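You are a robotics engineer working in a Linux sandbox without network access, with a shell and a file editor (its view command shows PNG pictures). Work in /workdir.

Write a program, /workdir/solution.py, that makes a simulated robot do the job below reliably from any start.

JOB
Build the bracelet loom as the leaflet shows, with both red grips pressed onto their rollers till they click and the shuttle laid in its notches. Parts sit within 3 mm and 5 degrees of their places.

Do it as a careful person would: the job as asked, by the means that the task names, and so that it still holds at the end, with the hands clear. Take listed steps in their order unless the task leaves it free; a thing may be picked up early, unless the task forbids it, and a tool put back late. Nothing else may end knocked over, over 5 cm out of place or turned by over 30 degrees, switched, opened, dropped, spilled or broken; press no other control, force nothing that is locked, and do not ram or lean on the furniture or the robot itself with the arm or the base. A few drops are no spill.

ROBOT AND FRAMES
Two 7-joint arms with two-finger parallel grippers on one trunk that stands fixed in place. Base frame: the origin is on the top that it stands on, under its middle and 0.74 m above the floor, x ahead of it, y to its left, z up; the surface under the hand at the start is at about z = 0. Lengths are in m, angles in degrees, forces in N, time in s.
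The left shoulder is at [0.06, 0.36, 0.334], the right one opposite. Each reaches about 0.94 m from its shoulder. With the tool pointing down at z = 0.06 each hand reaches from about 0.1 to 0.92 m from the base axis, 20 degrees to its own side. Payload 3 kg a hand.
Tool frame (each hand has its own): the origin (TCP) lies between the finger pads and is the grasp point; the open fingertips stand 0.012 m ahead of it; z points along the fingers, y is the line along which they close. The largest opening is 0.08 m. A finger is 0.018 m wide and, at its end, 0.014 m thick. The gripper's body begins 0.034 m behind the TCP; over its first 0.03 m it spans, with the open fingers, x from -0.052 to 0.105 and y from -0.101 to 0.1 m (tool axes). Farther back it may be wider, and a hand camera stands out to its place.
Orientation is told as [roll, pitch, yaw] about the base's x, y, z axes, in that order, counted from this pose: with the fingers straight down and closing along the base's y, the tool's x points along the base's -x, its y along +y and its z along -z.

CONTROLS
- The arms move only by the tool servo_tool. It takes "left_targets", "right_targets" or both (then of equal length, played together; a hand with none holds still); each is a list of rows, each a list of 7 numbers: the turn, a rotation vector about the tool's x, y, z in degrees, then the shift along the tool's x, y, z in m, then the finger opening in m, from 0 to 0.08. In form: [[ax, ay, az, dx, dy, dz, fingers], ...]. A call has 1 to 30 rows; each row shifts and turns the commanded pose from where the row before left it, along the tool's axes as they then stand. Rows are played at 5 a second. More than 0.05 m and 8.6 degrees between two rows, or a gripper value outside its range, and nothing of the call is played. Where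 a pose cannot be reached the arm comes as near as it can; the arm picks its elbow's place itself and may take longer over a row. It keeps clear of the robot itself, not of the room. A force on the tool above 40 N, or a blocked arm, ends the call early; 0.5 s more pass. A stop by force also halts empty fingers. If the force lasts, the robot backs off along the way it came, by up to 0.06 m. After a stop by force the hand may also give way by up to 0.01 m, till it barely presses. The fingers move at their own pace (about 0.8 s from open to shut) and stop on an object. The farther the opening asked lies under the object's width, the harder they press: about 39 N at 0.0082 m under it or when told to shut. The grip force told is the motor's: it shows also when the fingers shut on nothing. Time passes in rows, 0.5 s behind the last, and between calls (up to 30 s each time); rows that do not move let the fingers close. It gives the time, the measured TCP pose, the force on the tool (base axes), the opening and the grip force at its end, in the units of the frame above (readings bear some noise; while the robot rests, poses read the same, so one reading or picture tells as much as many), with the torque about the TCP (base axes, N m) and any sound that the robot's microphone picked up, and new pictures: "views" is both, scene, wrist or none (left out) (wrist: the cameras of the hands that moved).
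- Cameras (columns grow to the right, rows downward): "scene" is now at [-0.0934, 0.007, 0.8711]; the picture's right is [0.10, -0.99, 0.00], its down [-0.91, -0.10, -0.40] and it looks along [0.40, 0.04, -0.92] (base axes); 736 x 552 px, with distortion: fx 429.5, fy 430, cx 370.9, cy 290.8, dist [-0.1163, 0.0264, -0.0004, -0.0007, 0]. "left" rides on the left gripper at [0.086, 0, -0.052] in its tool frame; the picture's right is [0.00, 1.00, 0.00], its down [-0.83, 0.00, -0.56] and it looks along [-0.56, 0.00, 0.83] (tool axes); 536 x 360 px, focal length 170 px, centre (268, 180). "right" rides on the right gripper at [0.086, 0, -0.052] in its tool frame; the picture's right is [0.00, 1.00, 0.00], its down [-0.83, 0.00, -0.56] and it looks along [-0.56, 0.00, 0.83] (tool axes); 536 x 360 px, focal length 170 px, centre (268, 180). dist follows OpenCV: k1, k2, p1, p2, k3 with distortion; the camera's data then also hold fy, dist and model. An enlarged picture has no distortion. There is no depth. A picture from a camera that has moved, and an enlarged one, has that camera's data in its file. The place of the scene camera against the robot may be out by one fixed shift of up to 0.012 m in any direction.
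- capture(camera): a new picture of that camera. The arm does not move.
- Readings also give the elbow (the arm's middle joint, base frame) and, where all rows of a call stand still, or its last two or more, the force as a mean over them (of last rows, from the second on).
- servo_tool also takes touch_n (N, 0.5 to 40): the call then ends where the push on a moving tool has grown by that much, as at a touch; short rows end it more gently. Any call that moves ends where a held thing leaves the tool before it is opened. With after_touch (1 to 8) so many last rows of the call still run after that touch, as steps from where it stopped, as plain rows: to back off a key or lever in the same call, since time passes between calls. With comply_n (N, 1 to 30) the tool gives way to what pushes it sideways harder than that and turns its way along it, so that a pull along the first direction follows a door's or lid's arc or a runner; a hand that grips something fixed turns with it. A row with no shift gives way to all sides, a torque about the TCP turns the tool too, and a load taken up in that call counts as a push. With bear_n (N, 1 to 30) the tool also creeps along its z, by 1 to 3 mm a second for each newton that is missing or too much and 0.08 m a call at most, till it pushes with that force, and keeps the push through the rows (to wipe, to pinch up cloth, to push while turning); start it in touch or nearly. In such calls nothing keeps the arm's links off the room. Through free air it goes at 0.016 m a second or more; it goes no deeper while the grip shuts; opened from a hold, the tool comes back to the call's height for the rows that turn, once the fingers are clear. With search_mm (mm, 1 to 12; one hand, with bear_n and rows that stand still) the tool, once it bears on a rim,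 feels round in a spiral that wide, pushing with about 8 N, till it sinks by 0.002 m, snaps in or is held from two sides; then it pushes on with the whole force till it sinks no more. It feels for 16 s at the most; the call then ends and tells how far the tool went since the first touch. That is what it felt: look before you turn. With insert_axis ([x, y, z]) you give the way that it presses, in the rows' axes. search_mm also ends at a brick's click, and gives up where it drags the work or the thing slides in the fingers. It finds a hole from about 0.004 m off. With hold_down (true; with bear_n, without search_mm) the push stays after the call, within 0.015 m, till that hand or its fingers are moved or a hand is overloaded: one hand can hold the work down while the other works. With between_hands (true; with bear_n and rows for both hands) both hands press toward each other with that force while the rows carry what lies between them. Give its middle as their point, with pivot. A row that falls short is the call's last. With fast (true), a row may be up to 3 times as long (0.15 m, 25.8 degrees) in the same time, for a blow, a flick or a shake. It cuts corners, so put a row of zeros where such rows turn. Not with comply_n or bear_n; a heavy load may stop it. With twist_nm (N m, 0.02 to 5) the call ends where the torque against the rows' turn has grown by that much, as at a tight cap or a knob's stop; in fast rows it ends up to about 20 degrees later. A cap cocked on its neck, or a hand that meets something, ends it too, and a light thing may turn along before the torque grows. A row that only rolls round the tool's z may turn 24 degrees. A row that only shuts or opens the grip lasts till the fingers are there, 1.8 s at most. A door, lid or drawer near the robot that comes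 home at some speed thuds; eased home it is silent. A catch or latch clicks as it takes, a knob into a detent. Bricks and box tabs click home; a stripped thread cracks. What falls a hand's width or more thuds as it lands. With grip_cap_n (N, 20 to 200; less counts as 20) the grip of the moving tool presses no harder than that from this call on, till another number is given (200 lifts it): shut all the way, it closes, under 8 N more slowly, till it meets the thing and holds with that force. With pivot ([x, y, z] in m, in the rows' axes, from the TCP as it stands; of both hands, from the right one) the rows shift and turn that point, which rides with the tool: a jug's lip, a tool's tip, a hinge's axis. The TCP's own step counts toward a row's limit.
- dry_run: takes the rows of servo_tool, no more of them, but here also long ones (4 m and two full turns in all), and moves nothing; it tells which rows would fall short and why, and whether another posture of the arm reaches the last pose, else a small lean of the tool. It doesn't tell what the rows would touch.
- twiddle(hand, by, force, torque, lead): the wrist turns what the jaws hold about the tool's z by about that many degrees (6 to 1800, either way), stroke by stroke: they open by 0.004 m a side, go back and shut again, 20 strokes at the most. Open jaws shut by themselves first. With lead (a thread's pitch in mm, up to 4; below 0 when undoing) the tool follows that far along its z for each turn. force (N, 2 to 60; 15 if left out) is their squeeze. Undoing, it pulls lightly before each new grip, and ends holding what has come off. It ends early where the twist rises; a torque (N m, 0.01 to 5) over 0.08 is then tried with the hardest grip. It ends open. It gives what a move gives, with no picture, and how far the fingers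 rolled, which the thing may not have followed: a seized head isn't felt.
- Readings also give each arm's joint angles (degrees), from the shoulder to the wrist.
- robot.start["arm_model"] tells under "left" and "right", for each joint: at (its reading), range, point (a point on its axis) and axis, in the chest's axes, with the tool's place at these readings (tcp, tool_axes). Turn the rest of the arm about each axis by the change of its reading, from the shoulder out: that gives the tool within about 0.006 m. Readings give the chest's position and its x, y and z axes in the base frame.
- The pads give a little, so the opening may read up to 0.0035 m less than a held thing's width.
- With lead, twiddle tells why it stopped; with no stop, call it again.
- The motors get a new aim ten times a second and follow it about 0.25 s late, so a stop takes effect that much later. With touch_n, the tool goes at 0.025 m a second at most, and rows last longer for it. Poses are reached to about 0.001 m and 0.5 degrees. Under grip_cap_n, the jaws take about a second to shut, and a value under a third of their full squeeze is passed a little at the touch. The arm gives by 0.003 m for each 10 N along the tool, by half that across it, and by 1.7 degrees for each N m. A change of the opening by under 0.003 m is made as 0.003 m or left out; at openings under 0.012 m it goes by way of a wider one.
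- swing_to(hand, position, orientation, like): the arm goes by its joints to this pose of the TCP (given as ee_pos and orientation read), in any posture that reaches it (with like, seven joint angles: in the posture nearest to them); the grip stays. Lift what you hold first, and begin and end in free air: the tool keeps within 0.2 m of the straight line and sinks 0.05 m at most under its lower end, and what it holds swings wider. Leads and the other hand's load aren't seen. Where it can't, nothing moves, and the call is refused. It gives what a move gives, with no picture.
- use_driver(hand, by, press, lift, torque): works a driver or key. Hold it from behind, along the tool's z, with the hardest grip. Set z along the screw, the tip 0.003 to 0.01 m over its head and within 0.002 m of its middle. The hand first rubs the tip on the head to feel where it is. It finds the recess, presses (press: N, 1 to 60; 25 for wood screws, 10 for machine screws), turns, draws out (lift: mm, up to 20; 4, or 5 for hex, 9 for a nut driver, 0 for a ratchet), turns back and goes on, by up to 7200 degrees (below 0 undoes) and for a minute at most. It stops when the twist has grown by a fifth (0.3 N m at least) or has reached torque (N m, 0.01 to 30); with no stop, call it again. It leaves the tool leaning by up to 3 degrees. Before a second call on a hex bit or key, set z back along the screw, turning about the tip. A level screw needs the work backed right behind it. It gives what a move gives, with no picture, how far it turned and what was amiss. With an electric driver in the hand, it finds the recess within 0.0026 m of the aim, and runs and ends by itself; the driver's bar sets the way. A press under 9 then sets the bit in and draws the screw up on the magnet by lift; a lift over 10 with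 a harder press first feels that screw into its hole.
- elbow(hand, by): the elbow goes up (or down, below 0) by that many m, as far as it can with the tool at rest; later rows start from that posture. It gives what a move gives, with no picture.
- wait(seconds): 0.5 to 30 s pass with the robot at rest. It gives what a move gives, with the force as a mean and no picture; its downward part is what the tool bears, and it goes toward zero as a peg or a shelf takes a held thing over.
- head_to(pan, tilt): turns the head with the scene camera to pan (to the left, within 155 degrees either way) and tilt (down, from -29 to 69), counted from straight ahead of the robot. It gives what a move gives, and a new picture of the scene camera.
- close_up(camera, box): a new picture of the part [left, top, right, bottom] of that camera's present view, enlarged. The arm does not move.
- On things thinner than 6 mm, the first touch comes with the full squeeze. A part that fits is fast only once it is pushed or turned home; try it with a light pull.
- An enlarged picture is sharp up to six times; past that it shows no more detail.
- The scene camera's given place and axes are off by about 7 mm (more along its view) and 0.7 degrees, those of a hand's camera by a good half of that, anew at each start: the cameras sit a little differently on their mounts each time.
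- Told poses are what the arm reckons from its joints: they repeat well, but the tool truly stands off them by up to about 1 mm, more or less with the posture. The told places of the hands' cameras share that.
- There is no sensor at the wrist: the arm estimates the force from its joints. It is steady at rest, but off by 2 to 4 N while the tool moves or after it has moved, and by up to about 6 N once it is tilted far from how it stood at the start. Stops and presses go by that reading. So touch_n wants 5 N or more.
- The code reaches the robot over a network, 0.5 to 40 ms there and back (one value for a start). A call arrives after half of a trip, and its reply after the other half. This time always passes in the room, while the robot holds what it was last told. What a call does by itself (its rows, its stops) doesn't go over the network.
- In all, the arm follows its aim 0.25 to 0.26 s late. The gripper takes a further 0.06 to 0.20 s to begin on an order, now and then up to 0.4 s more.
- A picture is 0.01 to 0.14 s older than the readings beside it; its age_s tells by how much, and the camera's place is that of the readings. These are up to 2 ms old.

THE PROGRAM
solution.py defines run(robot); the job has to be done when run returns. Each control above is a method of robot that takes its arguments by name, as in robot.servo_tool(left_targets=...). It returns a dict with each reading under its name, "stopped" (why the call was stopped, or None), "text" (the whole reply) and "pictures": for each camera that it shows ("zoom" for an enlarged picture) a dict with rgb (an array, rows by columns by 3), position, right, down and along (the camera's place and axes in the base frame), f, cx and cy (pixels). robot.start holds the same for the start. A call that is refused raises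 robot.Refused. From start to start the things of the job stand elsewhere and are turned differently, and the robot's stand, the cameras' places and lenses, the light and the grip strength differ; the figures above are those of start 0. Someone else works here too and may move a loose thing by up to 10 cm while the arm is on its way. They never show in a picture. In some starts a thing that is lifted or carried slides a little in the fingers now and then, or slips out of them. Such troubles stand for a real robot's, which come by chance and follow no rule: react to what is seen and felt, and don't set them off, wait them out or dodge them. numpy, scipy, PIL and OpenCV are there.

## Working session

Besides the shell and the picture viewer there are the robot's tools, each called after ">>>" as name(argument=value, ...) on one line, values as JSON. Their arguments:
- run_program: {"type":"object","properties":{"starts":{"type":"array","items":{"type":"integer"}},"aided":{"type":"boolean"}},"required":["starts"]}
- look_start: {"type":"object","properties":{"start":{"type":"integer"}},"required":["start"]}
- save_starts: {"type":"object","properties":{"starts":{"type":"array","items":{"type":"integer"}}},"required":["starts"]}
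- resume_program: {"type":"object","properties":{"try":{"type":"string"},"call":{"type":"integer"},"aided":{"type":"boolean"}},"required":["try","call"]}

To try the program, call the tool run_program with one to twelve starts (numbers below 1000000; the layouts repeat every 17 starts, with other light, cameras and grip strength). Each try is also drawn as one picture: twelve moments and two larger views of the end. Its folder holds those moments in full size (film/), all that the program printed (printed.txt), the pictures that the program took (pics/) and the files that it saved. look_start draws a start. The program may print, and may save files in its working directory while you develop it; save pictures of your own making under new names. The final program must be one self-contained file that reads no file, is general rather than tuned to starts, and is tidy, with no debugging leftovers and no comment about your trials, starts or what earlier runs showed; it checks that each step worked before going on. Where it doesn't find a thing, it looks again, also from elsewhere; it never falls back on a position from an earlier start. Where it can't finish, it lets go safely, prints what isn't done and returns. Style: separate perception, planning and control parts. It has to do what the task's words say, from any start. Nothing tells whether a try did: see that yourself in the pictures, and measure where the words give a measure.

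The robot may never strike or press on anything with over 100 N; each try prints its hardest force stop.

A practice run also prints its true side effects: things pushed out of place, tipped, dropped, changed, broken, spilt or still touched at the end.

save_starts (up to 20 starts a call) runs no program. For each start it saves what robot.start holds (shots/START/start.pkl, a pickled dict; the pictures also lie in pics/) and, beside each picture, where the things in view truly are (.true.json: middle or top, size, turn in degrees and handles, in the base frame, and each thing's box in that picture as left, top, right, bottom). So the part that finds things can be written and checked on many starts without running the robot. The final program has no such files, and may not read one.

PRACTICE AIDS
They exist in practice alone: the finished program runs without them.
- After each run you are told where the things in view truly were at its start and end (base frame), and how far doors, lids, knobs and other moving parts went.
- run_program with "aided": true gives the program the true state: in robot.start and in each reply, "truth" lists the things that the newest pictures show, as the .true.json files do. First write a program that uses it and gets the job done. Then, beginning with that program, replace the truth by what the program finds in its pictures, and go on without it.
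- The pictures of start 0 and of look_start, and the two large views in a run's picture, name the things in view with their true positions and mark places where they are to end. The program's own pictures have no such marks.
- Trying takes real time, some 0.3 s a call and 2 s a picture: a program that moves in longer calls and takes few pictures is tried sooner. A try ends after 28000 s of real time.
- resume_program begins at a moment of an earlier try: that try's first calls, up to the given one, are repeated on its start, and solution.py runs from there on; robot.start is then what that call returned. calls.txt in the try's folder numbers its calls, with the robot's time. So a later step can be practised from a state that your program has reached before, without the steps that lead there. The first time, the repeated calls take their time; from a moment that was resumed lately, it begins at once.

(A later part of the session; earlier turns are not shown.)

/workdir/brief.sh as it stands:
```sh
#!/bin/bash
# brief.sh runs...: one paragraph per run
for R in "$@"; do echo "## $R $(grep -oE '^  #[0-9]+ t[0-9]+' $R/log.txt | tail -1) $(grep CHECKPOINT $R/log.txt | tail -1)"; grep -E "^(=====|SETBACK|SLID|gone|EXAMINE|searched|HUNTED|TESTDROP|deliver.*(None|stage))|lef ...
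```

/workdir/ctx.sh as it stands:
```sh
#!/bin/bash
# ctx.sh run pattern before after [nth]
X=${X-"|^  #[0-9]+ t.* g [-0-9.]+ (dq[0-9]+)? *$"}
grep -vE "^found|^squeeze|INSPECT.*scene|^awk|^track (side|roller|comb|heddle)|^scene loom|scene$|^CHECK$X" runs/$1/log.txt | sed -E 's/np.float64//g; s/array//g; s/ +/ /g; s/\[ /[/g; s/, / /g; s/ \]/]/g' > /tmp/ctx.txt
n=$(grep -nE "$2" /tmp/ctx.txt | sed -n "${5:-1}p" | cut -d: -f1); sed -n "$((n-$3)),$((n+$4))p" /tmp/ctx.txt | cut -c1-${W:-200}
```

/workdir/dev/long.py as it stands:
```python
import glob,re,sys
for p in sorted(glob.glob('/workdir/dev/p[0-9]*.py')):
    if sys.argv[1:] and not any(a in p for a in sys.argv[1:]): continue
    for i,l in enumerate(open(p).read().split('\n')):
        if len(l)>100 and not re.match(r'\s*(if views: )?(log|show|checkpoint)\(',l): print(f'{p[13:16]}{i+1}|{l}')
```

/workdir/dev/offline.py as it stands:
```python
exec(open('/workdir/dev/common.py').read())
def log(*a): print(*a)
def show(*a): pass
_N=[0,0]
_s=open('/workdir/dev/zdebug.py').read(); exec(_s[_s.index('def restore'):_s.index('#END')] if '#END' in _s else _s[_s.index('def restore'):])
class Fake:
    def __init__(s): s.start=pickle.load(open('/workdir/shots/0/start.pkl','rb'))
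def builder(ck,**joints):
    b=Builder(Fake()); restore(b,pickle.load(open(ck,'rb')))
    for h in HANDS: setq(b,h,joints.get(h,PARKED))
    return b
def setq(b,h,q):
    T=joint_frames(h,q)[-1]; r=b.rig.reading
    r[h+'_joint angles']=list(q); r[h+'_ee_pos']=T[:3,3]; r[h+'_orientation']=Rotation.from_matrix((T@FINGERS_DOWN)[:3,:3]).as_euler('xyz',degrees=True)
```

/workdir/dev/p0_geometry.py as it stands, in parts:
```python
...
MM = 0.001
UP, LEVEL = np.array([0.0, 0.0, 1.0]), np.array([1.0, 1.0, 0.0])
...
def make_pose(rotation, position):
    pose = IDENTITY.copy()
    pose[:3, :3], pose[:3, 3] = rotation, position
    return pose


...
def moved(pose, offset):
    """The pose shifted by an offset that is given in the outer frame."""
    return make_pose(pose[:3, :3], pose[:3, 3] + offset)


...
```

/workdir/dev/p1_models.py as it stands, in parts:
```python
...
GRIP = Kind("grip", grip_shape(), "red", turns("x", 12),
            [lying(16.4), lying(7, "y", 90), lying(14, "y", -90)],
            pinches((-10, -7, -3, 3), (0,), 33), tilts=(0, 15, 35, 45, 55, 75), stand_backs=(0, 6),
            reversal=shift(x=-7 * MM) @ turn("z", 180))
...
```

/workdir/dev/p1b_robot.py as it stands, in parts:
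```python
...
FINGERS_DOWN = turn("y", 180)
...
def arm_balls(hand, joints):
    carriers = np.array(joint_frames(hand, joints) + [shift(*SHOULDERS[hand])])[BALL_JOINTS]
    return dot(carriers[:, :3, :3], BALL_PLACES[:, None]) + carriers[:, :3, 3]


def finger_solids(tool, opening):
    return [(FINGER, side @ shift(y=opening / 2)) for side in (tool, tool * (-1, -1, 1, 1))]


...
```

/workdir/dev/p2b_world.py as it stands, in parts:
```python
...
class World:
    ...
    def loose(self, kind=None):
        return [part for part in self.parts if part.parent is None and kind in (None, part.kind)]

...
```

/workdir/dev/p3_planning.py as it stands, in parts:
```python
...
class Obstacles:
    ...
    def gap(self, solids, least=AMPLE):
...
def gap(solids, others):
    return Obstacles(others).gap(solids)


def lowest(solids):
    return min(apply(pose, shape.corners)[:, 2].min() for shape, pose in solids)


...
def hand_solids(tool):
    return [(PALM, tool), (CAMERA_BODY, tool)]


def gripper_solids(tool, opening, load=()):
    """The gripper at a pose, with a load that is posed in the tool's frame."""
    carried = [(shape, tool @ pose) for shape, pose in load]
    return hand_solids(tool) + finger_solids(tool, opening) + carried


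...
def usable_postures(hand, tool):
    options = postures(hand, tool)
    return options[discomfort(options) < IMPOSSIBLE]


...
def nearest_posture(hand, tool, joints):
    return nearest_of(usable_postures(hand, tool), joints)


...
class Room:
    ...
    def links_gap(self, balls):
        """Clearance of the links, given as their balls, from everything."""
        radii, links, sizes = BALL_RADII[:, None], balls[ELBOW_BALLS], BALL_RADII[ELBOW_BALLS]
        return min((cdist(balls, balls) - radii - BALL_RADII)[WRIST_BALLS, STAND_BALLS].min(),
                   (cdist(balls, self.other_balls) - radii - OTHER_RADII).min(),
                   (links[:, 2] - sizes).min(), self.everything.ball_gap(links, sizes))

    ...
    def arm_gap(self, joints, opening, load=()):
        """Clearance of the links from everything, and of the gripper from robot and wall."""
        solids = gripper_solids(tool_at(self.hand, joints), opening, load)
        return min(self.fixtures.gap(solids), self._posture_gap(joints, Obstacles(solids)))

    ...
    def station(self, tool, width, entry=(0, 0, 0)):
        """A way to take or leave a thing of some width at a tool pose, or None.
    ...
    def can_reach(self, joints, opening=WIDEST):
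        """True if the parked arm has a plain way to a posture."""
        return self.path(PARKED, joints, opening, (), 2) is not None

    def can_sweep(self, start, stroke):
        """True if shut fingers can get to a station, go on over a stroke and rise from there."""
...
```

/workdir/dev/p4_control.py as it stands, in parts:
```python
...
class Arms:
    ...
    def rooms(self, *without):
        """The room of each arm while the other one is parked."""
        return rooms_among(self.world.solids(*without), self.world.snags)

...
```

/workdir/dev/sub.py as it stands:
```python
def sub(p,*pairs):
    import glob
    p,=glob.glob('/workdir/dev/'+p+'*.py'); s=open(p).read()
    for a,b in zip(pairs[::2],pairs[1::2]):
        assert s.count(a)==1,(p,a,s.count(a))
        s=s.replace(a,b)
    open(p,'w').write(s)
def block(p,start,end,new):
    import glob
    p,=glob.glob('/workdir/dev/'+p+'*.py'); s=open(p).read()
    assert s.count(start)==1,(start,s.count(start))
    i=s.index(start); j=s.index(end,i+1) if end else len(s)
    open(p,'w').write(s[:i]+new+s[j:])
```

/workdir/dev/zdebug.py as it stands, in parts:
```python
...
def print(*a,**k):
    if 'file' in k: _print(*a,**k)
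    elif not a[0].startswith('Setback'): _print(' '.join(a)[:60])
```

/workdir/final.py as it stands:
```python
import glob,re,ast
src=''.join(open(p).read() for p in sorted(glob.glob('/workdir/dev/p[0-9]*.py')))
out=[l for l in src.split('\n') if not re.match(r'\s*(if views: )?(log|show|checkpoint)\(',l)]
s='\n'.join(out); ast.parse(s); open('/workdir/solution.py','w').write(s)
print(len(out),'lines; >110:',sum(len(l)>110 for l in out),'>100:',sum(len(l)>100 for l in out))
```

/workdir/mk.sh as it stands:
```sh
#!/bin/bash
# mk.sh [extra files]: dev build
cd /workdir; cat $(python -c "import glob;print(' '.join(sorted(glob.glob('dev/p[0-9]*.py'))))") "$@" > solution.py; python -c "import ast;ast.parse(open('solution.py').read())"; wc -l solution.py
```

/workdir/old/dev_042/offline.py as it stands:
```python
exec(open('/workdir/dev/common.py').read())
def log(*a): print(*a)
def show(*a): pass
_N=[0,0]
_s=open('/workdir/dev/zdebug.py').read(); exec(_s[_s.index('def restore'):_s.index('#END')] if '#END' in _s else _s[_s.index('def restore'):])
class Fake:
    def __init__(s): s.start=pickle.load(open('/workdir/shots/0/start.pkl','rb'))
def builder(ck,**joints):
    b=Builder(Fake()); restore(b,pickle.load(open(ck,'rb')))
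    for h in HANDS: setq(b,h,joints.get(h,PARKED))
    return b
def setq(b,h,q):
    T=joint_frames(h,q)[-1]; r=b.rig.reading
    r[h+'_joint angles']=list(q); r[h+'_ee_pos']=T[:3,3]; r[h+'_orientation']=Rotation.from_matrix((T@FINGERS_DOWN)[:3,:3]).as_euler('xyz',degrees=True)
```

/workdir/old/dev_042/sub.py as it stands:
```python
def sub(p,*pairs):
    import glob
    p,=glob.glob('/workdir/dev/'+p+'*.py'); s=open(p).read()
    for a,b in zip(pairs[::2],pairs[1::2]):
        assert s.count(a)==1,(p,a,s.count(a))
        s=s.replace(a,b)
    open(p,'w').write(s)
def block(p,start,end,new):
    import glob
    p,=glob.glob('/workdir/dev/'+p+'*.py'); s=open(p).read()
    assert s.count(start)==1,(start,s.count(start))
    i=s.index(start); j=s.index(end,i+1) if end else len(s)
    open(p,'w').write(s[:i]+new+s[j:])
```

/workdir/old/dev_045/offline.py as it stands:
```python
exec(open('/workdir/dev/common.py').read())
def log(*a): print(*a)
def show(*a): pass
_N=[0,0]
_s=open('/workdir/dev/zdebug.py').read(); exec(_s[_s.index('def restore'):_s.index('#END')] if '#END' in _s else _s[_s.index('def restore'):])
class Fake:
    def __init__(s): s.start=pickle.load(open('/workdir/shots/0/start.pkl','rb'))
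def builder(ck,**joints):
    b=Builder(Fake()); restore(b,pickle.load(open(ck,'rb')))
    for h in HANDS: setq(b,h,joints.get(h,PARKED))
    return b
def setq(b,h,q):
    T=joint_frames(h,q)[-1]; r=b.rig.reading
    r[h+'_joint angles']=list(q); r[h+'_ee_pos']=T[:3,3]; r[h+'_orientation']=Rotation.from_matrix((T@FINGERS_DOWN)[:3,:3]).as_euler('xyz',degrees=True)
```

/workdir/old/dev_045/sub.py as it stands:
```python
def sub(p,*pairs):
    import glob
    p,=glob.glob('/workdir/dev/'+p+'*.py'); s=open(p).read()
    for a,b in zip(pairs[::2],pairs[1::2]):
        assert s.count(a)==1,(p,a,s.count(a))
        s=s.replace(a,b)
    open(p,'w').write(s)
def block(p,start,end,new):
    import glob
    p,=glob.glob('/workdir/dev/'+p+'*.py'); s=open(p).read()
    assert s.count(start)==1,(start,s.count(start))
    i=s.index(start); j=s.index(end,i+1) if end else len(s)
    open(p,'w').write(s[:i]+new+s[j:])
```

>>> run_program(starts=[128,125,134], aided=true)

```text
start 128: the program ran to its end; ended at 381 s after 196 calls; force stops 0; side effects: none; picture: runs/047_start128/film.png
truly, at the start (base frame, m): loom base middle [0.21, -0.017, 0.011], turned 53.0 degrees; loom side middle [0.245, 0.312, 0.04], turned -87.0 degrees; warp roller middle [0.251, -0.38, 0.013], turned -89.0 degrees; warp comb middle [0.293, -0.26, 0.022], turned -72.0 degrees; loom side middle [0.31, 0.315, 0.04], turned -87.0 degrees; warp roller middle [0.439, -0.362, 0.013], turned -71.0 degrees; warp comb middle [0.341, -0.245, 0.022], turned -72.0 degrees; heddle middle [0.393, -0.228, 0.042], turned -72.0 degrees; shuttle middle [0.149, 0.237, 0.009], turned 76.0 degrees; roller grip middle [0.165, -0.301, 0.011], turned 163.0 degrees; roller grip middle [0.361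, -0.499, 0.011], turned -10.0 degrees; leaflet middle [0.55, -0.037, 0.133], turned -91.0 degrees; parts rest middle [0.343, -0.244, 0.009], turned -72.0 degrees
truly, at the end (base frame, m): loom base middle [0.21, -0.017, 0.011], turned 53.0 degrees; loom side middle [0.245, 0.312, 0.04], turned -87.0 degrees; warp roller middle [0.258, -0.339, 0.013], turned -113.0 degrees; warp comb middle [0.325, -0.219, 0.022], turned -80.0 degrees; loom side middle [0.31, 0.315, 0.04], turned -87.0 degrees; warp roller middle [0.439, -0.362, 0.013], turned -71.0 degrees; warp comb middle [0.375, -0.216, 0.022], turned -80.0 degrees; heddle middle [0.43, -0.206, 0.042], turned -80.0 degrees; shuttle middle [0.48, 0.339, 0.009], turned 0.0 degrees; roller grip middle [0.165, -0.301, 0.011], turned 163.0 degrees; roller grip middle [0.361, -0.499, 0.011], turned -10.0 degrees; parts rest middle [0.277, 0.314, 0.014], turned -87.0 degrees
cleared

start 125: the program ran to its end; ended at 320 s after 152 calls; force stops 0; side effects: none; picture: runs/047_start125/film.png
truly, at the start (base frame, m): loom base middle [0.261, 0.014, 0.011], turned 10.0 degrees; loom side middle [0.365, 0.332, 0.04], turned -81.0 degrees; warp roller middle [0.39, -0.317, 0.013], turned -74.0 degrees; warp comb middle [0.349, -0.197, 0.022], turned -88.0 degrees; loom side middle [0.429, 0.343, 0.04], turned -81.0 degrees; warp roller middle [0.338, -0.408, 0.013], turned -66.0 degrees; warp comb middle [0.399, -0.194, 0.022], turned -88.0 degrees; heddle middle [0.454, -0.192, 0.042], turned -88.0 degrees; shuttle middle [0.165, 0.231, 0.009], turned -114.0 degrees; roller grip middle [0.171, -0.12, 0.011], turned 16.0 degrees; roller grip middle [0.264, -0.195, 0.011], turned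 121.0 degrees; leaflet middle [0.607, 0.112, 0.133], turned -95.0 degrees; parts rest middle [0.402, -0.194, 0.009], turned -88.0 degrees; parts rest middle [0.397, 0.338, 0.014], turned -81.0 degrees
truly, at the end (base frame, m): loom base middle [0.261, 0.014, 0.011], turned 10.0 degrees; loom side middle [0.365, 0.332, 0.04], turned -81.0 degrees; warp roller middle [0.39, -0.317, 0.013], turned -74.0 degrees; warp comb middle [0.349, -0.197, 0.022], turned -88.0 degrees; loom side middle [0.429, 0.343, 0.04], turned -81.0 degrees; warp roller middle [0.419, -0.365, 0.013], turned -61.0 degrees; warp comb middle [0.399, -0.194, 0.022], turned -88.0 degrees; heddle middle [0.454, -0.192, 0.042], turned -88.0 degrees; shuttle middle [0.48, -0.439, 0.009], turned 46.0 degrees; roller grip middle [0.171, -0.12, 0.011], turned 16.0 degrees; roller grip middle [0.288, -0.103, 0.011], turned 120.0 degrees; parts rest middle [0.397, 0.338, 0.014], turned -81.0 degrees
cleared

start 134: the program ran to its end; ended at 289 s after 138 calls; force stops 0; side effects: none; picture: runs/047_start134/film.png
truly, at the start (base frame, m): loom base middle [0.288, -0.049, 0.011], turned -15.0 degrees; loom side middle [0.36, 0.303, 0.04], turned -80.0 degrees; warp roller middle [0.484, -0.389, 0.013], turned -68.0 degrees; warp comb middle [0.381, -0.264, 0.022], turned -90.0 degrees; loom side middle [0.424, 0.314, 0.04], turned -80.0 degrees; warp roller middle [0.299, -0.515, 0.013], turned -98.0 degrees; warp comb middle [0.431, -0.264, 0.022], turned -90.0 degrees; heddle middle [0.486, -0.264, 0.042], turned -90.0 degrees; shuttle middle [0.261, 0.224, 0.009], turned -108.0 degrees; roller grip middle [0.208, -0.275, 0.011], turned 77.0 degrees; roller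 grip middle [0.286, -0.253, 0.011], turned -47.0 degrees; parts rest middle [0.434, -0.264, 0.009], turned -90.0 degrees; leaflet middle [0.622, -0.036, 0.133], turned -90.0 degrees; parts rest middle [0.392, 0.308, 0.014], turned -80.0 degrees
truly, at the end (base frame, m): loom base middle [0.288, -0.049, 0.011], turned -15.0 degrees; loom side middle [0.36, 0.303, 0.04], turned -80.0 degrees; warp roller middle [0.484, -0.389, 0.013], turned -68.0 degrees; warp comb middle [0.381, -0.264, 0.022], turned -90.0 degrees; loom side middle [0.424, 0.314, 0.04], turned -80.0 degrees; warp roller middle [0.358, -0.482, 0.013], turned -135.0 degrees; warp comb middle [0.431, -0.264, 0.022], turned -90.0 degrees; heddle middle [0.486, -0.264, 0.042], turned -90.0 degrees; shuttle middle [0.22, 0.233, 0.009], turned -168.0 degrees; roller grip middle [0.192, -0.182, 0.011], turned 90.0 degrees; roller grip middle [0.286, -0.253, 0.011], turned -47.0 degrees; parts rest middle [0.392, 0.308, 0.014], turned -80.0 degrees; parts rest middle [0.434, -0.264, 0.009], turned -90.0 degrees
cleared
```

```bash
cd /workdir && W=100 ./brief.sh runs/047_*; grep -hE "^(HUNTED|END|=====)" runs/047_*/log.txt | sed -E 's/ +/ /g' | cut -c1-100
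```

```text
## runs/047_start125   #151 t320 CHECKPOINT 152 cpu 220
HUNTED shuttle 0 0.74 [ 0.4 -0.8 0.4] z0.009 tilt0;clear shuttle R True;SLID;stage;drag grip L 5.2 0 [24. 97. 0.];HUNTED grip 4 0.79 [0. 0.2 0.5] z0.011 tilt0;drag roller R 9.0 25 [91. 41. 0.];HUNTED roller 4 0.83 [1.6 0.5 0. ] z0.013 tilt90;
## runs/047_start128   #195 t381 CHECKPOINT 196 cpu 242
clear shuttle R True;stage;drag grip R 20.6 bears 60 [53. 85. 0.];gone comb;gone heddle;HUNTED grip 0 0.78 [-0.8 -0.3 0.5] z0.011 tilt0;HUNTED comb 4 0.75 [-0.9 -0.7 0. ] z0.022 tilt0;HUNTED heddle 2 0.11 [-211.8 491.6 38. ] z0.042 tilt0;HUNTED heddle 0 0.36 [444.7 67.2 -21.2] z0.042 tilt0;HUNTED heddle 4 0.31 [ 177.3 -526.8 27.6] z0.042 tilt0;HUNTED heddle 0 0.24 [ 153.3 -542.5 -23.7] z0.042 tilt0;HUNTED heddle 4 0.72 [ 0.4 -0.3 0. ] z0.042 tilt0;drag roller R 9.7 40 [-1. 50. 0.];HUNTED roller 4 0.81 [-0.1 -0.8 -0. ] z0.013 tilt90;
## runs/047_start134   #137 t288 CHECKPOINT 138 cpu 229
HUNTED shuttle 4 0.82 [0.2 0.1 0.4] z0.009 tilt0;drag grip L 8.5 25 [ -4. 100. 0.];HUNTED grip 4 0.78 [-0.3 0.4 0.5] z0.011 tilt0;drag roller R 10.1 25 [93. 38. 0.];HUNTED roller 2 0.8 [ 1. -0.8 -0. ] z0.013 tilt90;
HUNTED shuttle 0 0.74 [ 89.62 213.77 8.6 0. 0. 60.34] [0.083 0.206 0.03 ] TRUEMISS [ 0.4 -0.8 0.4] z
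===== clear shuttle right True
===== drag grip left 5.2 0 [24. 97. 0.]
HUNTED grip 4 0.79 [ 288. -103.17 7. -35.91 84.71 35.91] [ 0.275 -0.105 0.03 ] TRUEMISS [0. 0.2 0.5]
===== drag roller right 9.0 25 [91. 41. 0.]
HUNTED roller 4 0.83 [ 423.93 -361.87 13. 45.48 -174.16 -0. ] [ 0.41 -0.359 0.03 ] TRUEMISS [1.6 0.5
END [('warp roller', [0.39, -0.317, 0.013], 90), ('warp roller', [0.419, -0.365, 0.013], 90), ('roll
===== clear shuttle right True
===== drag grip right 20.6 bears 60 [53. 85. 0.]
HUNTED grip 0 0.78 [ 165.77 -300.74 7. 1.76 89.99 -1.76] [ 0.157 -0.296 0.03 ] TRUEMISS [-0.8 -0.3 0
HUNTED comb 4 0.75 [ 325.85 -218.34 6. 0. 0. -79.35] [ 0.368 -0.217 0.03 ] TRUEMISS [-0.9 -0.7 0. ] 
HUNTED heddle 2 0.11 [ 614.31 -674.42 4. 83.77 38.91 38.91] [ 0.482 -0.681 0.03 ] TRUEMISS [-211.8 4
HUNTED heddle 0 0.36 [ 12.61 -269.26 86.26 156.68 -1.68 -72.33] [ 0.005 -0.347 0.03 ] TRUEMISS [444.
HUNTED heddle 4 0.31 [246.15 319.07 -20.93 6.4 10.25 92.87] [0.315 0.322 0.03 ] TRUEMISS [ 177.3 -52
HUNTED heddle 0 0.24 [293.5 329.15 34.73 -31.21 -12.83 85.99] [0.21 0.371 0.03 ] TRUEMISS [ 153.3 -5
HUNTED heddle 4 0.72 [ 429.57 -205.74 6. 0. 0. -79.56] [ 0.429 -0.179 0.03 ] TRUEMISS [ 0.4 -0.3 0. 
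===== drag roller right 9.7 40 [-1. 50. 0.]
HUNTED roller 4 0.81 [ 265.03 -341.09 13. 0. 0. 156.95] [ 0.255 -0.338 0.03 ] TRUEMISS [-0.1 -0.8 -0
END [('warp roller', [0.258, -0.339, 0.013], 90), ('warp roller', [0.439, -0.362, 0.013], 90), ('rol
HUNTED shuttle 4 0.82 [ 219.79 232.87 8.6 -0. -0. -168.37] [0.21 0.224 0.03 ] TRUEMISS [0.2 0.1 0.4]
===== drag grip left 8.5 25 [ -4. 100. 0.]
HUNTED grip 4 0.78 [ 192.35 -182.4 7. -12.17 89.4 12.17] [ 0.182 -0.18 0.03 ] TRUEMISS [-0.3 0.4 0.5
===== drag roller right 10.1 25 [93. 38. 0.]
HUNTED roller 2 0.8 [ 362.33 -486.49 13. 0. 0. 134.98] [ 0.35 -0.479 0.03 ] TRUEMISS [ 1. -0.8 -0. ]
END [('warp roller', [0.484, -0.389, 0.013], 90), ('warp roller', [0.358, -0.482, 0.013], 90), ('rol
```

```bash
cd /workdir && X="" W=330 ./ctx.sh 047_start128 "===== drag grip" 0 12; grep -h "===== drag" runs/0[23]*/log.txt runs/040*/log.txt | wc -l; for f in $(grep -l "===== drag" runs/0[23]*/log.txt runs/04[0-4]*/log.txt); do echo $f; grep -A9 "===== drag" $f | grep -E "=====|bear_n" | sed -E "s/'insert_axis': \[[^]]*\]//; s/M \[.*\] g/g/; s/\{.*\}//" | cut -c1-170; done
```

```text
===== drag grip right 20.6 bears 60 [53. 85. 0.]
 #97 t163.1 servo_tool right 2 [0.4182 -0.4367 0.4132] [-0.1 0.0 33.0] F [-0.4 -2.4 0.7] M [0.34 0.01 0.14] g 0.0 
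 #98 t165.6 swing_to right 0 [0.1682 -0.2965 0.1104] [-0.3 60.0 60.0] F [0.6 -3.4 2.2] M [0.24 0.19 -0.01] g 0.0 dq5 
 #99 t171.9 servo_tool right 29 {'touch_n': 7} [0.1688 -0.2952 0.0341] [-0.2 60.0 60.0] F [2.0 -4.0 5.2] M [0.36 0.11 -0.1] g 0.0 STOP stopped in row 29 (right hand): touch 
 #100 t177.6 servo_tool right 26 {'touch_n': 21 'bear_n': 7 'insert_axis': [-0.8660254037844385 0.0017453257076118778 0.4999969538288956]} [0.2225 -0.2122 0.0298] [-1.4 59.7 58.7] F [-1.0 -5.2 7.0] M [0.21 -0.46 -0.12] g 0.0 
 #101 t179.3 servo_tool right 6 [0.2218 -0.2159 0.1031] [-0.5 59.9 59.4] F [0.4 -2.5 1.8] M [0.2 0.1 -0.12] g 0.0 
 #102 t181.9 swing_to right 0 [0.4185 -0.4364 0.4136] [-0.1 -0.1 33.2] F [0.4 -2.0 2.1] M [0.19 0.17 0.0] g 0.0 dq1 
scene seats
gone comb
gone heddle
locate grip free 0.69 flat 0.78 0.0045
HUNTED grip 0 0.78 [165.77 -300.74 7. 1.76 89.99 -1.76] [0.157 -0.296 0.03] TRUEMISS [-0.8 -0.3 0.5] z0.011 tilt0
 #106 t187.0 swing_to left 0 [0.4232 -0.0071 0.3278] [-2.8 5.9 -140.0] F [-0.2 0.3 0.4] M [-0.06 0.06 -0.04] g 0.0799 dq1 
21
runs/028_start10/log.txt
===== drag shuttle right 1.3 [ 12. -99.   0.]
  #684 t1001.9 servo_tool right 25  [0.2403, 0.231, 0.015] [-0.2, -24.6, 150.0] F [-0.6, 2.5, 2.4] g 0.0  STOP stopped in row 23 (right hand): touch 
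===== drag shuttle left 0.0 [ -3. -25.   0.]
  #764 t1140.8 servo_tool left 7  [0.5015, 0.4062, 0.0325] [-0.2, 0.1, 90.0] F [-1.2, 1.8, 7.5] g 0.0   
===== drag shuttle left 0.0 [ 20. -15.   0.]
  #789 t1193.5 servo_tool left 7  [0.5218, 0.3918, 0.0326] [0.0, -0.1, -89.9] F [-2.9, 1.9, 5.7] g 0.0   
===== drag shuttle left 0.0 [25. -3.  0.]
  #813 t1243.5 servo_tool left 7  [0.5462, 0.3897, 0.0327] [-0.3, 0.1, -120.1] F [-3.9, 0.4, 8.3] g 0.0   
runs/028_start11/log.txt
===== drag side left 1.2 [-48. -14.   0.]
  #151 t232.6 servo_tool left 13  [0.2964, 0.3854, 0.0285] [0.0, 24.7, 0.0] F [0.3, 2.6, 7.5] g 0.0   
runs/028_start12/log.txt
===== drag roller right 0.0 [-37.  93.   0.]
  #353 t514.0 servo_tool right 25  [0.4383, -0.1453, 0.026] [0.0, 0.8, -30.0] F [-1.6, -3.2, 0.0] g 0.0  STOP stopped in row 21 (right hand): touch 
===== drag roller right 0.1 [-10. 100.   0.]
  #394 t594.5 servo_tool right 26  [0.4677, -0.1039, 0.0376] [-0.1, -0.1, 30.0] F [-1.8, -1.9, 7.0] g 0.0   
===== drag roller right 0.1 [-42. -91.   0.]
  #417 t644.3 servo_tool right 25  [0.4278, -0.1984, 0.0375] [0.0, 0.0, 0.1] F [-1.1, -0.6, 5.5] g 0.0   
runs/028_start15/log.txt
===== drag comb left 2.5 [  -1. -100.    0.]
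  #489 t681.0 servo_tool left 26  [0.4502, -0.3608, 0.0269] [-0.1, 25.1, 179.9] F [0.5, 2.7, 5.9] g 0.0   
===== drag comb right 2.1 [  -2. -100.    0.]
  #562 t828.1 servo_tool right 25  [0.4471, -0.461, 0.0271] [0.1, -25.0, 30.0] F [0.4, 2.8, 5.7] g 0.0   
===== drag comb right 2.0 [-51. -86.   0.]
  #595 t895.3 servo_tool right 25  [0.3928, -0.5439, 0.0271] [0.0, 25.0, 179.9] F [1.0, 4.3, 6.6] g 0.0   
===== drag comb right 2.4 [  2. 100.   0.]
  #628 t965.8 servo_tool right 25  [0.3944, -0.4441, 0.027] [0.2, 25.2, -179.9] F [-0.5, -2.6, 6.2] g 0.0   
===== drag comb left 2.8 [-85.  52.   0.]
  #684 t1082.9 servo_tool left 26  [0.3138, -0.3633, 0.0262] [0.3, 25.3, 120.4] F [0.9, 0.3, 6.6] g 0.0   
===== drag comb left 1.9 [  0. 100.   0.]
  #737 t1179.8 servo_tool left 26  [0.3135, -0.2939, 0.0242] [0.6, 25.0, 150.4] F [-1.3, -0.8, 7.8] g 0.0   
runs/028_start4/log.txt
===== drag comb right 0.4 [-32. -95.   0.]
  #652 t982.1 servo_tool right 25  [0.3642, -0.4593, 0.0181] [0.0, 0.1, 179.9] F [0.0, 2.8, 5.2] g 0.0   
runs/034_start34/log.txt
===== drag shuttle right 4.4 [100.  -6.   0.]
  #420 t636.7 servo_tool right 25  [0.1802, 0.2085, 0.0317] [-0.1, -25.1, 119.9] F [-2.6, 0.9, 9.0] g 0.0   
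runs/036_start39/log.txt
===== drag shuttle right 0.5 [ 22. -12.   0.]
  #178 t256.7 servo_tool right 7  [0.1704, 0.0042, 0.0229] [-0.4, -0.1, 179.9] F [-3.0, 1.1, 4.7] g 0.0   
runs/037_start34/log.txt
===== drag roller right 0.2 [-7. 39.  0.]
  #327 t509.1 servo_tool right 11  [0.3353, -0.1195, 0.042] [-0.3, -0.2, -30.1] F [1.0, -2.5, 5.8] g 0.0   
runs/037_start42/log.txt
===== drag shuttle right 0.3 [ 39. -92.   0.]
  #186 t293.3 servo_tool right 26  [0.3048, 0.1334, 0.0231] [-0.4, 0.4, -150.0] F [-0.4, 3.2, 6.0] g 0.0   
===== drag shuttle right 0.2 [ 77. -64.   0.]
  #238 t409.5 servo_tool right 26  [0.3867, 0.0744, 0.0215] [-0.2, 0.3, -150.2] F [0.2, 0.4, 7.7] g 0.0   
runs/040_start60/log.txt
===== drag grip right 3.4 [  4. 100.   0.]
  #78 t143.9 servo_tool right 26  [0.1689, -0.2145, 0.015] [-0.1, 53.7, 29.2] F [-1.0, -2.7, -1.5] g 0.0  STOP stopped in row 24 (right hand): touch 
runs/041_start102/log.txt
===== drag shuttle left 0.3 [ 18. -18.   0.]
  #838 t1296.4 servo_tool left 7 
runs/041_start108/log.txt
===== drag shuttle right 1.4 [ 92. -40.   0.]
  #540 t818.9 servo_tool right 25  [0.2798, 0.2331, 0.0253] [0.1, -25.0, 149.8] F [-0.4, 0.3, 6.1] g 0.0   
runs/044_start125/log.txt
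===== drag shuttle right 1.7 [ 92. -40.   0.]
  #613 t958.7 servo_tool right 25  [0.2792, 0.2335, 0.0249] [0.3, -24.9, 149.8] F [-0.9, 0.9, 8.4] g 0.0   
```

```bash
cd /workdir && python - <<'E'
exec(open('dev/sub.py').read())
block('p3','    def can_sweep(','    def _stopovers','''    def can_sweep(self, start, stroke):
        """True if shut fingers can get to a station, go on over a stroke and rise from there.

        The hand has to stay clear even if the fingers slip off what they bear on.
        """
        joints, drop = start.joints, min(0.025, lowest(finger_solids(start.tool, 0))) * UP
        for tool in (moved(start.tool, share * stroke) for share in (0.33, 0.67, 1)):
            joints = nearest_posture(self.hand, tool, joints)
            if (joints is None or self.arm_gap(joints, 0) < 8 * MM or not self.station(tool, None)
                    or self.on_table.gap(hand_solids(moved(tool, -drop))) < MM):
                return False
        return self.can_reach(start.hover_joints, 0)

''')
E
cat > /tmp/t4.py <<'E'
exec(open('/workdir/dev/offline.py').read())
b=builder('runs/047_start128/ck96.pkl'); w=b.world
p=min(w.loose(GRIP),key=lambda p:p.local[0,3]); r=b.arms.rooms(p)['right']
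for s in np.linspace(0,1,6):
    T=make_pose(Rotation.from_euler('xyz',[0,60,60],degrees=True).as_matrix(),np.array([.1688,-.2952,.0341])*(1-s)+s*np.array([.2225,-.2122,.0298]))@FINGERS_DOWN
    q=usable_postures('right',T)
    print(round(s,1),[round(r.on_table.gap([x])*1e3,1) for x in gripper_solids(T,0)],[round(r.links_gap(arm_balls('right',j))*1e3) for j in q[::6]])
E
python /tmp/t4.py; ls runs/047_start128/film
```

```text
0.0 [np.float64(9.3), 30.0, 30.0, 30.0] [11, -29, -30, 10, 19, 19, 19, 19, 19, 19, 11, -29, -30, 10, 19, 19, 19, 17]
0.2 [np.float64(2.1), 30.0, 30.0, 30.0] [0, -38, -38, 12, 18, 18, 18, 18, 18, 18, 0, -38, -38, 12, 18, 18, 18, 11]
0.4 [np.float64(-3.1), 30.0, 30.0, 30.0] [-12, -46, -46, 7, 19, 19, 19, 19, 19, 19, -12, -46, -46, 7, 19, 19, 19, 6]
0.6 [np.float64(-5.3), 30.0, 30.0, np.float64(27.2)] [-29, -56, -38, 5, 18, 18, 18, 18, 18, 18, -35, -57, -27, 9, 18, 18, 14]
0.8 [np.float64(-2.7), 30.0, 30.0, np.float64(13.3)] [-40, -64, -34, 0, 16, 16, 16, 16, 16, 16, -46, -65, -23, 3, 16, 16, 16]
1.0 [np.float64(-5.5), 30.0, np.float64(17.9), np.float64(9.1)] [-52, -65, -19, -2, 11, 11, 11, 11, 11, 11, -63, -64, -14, 7, 11, 11, 11]
00_0s.png
01_18s.png
02_46s.png
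03_58s.png
04_81s.png
05_99s.png
06_124s.png
07_163s.png
08_193s.png
09_241s.png
10_300s.png
11_381s.png
```

```bash
cd /workdir && python final.py && python dev/lint.py; python dev/long.py; cp solution.py old/clean_048.py; ./mk.sh dev/zdebug.py; df -h /workdir | tail -1; du -sh runs
```

```text
3074 lines; >110: 0 >100: 0
used once: ['run']
fit long 31
__init__ unused {'self'}
expected unused {'self'}
scan long 34
path long 31
undefined: set()
3189 solution.py
/dev/vda        252G   12G   70G  14% /
9.9G	runs
```

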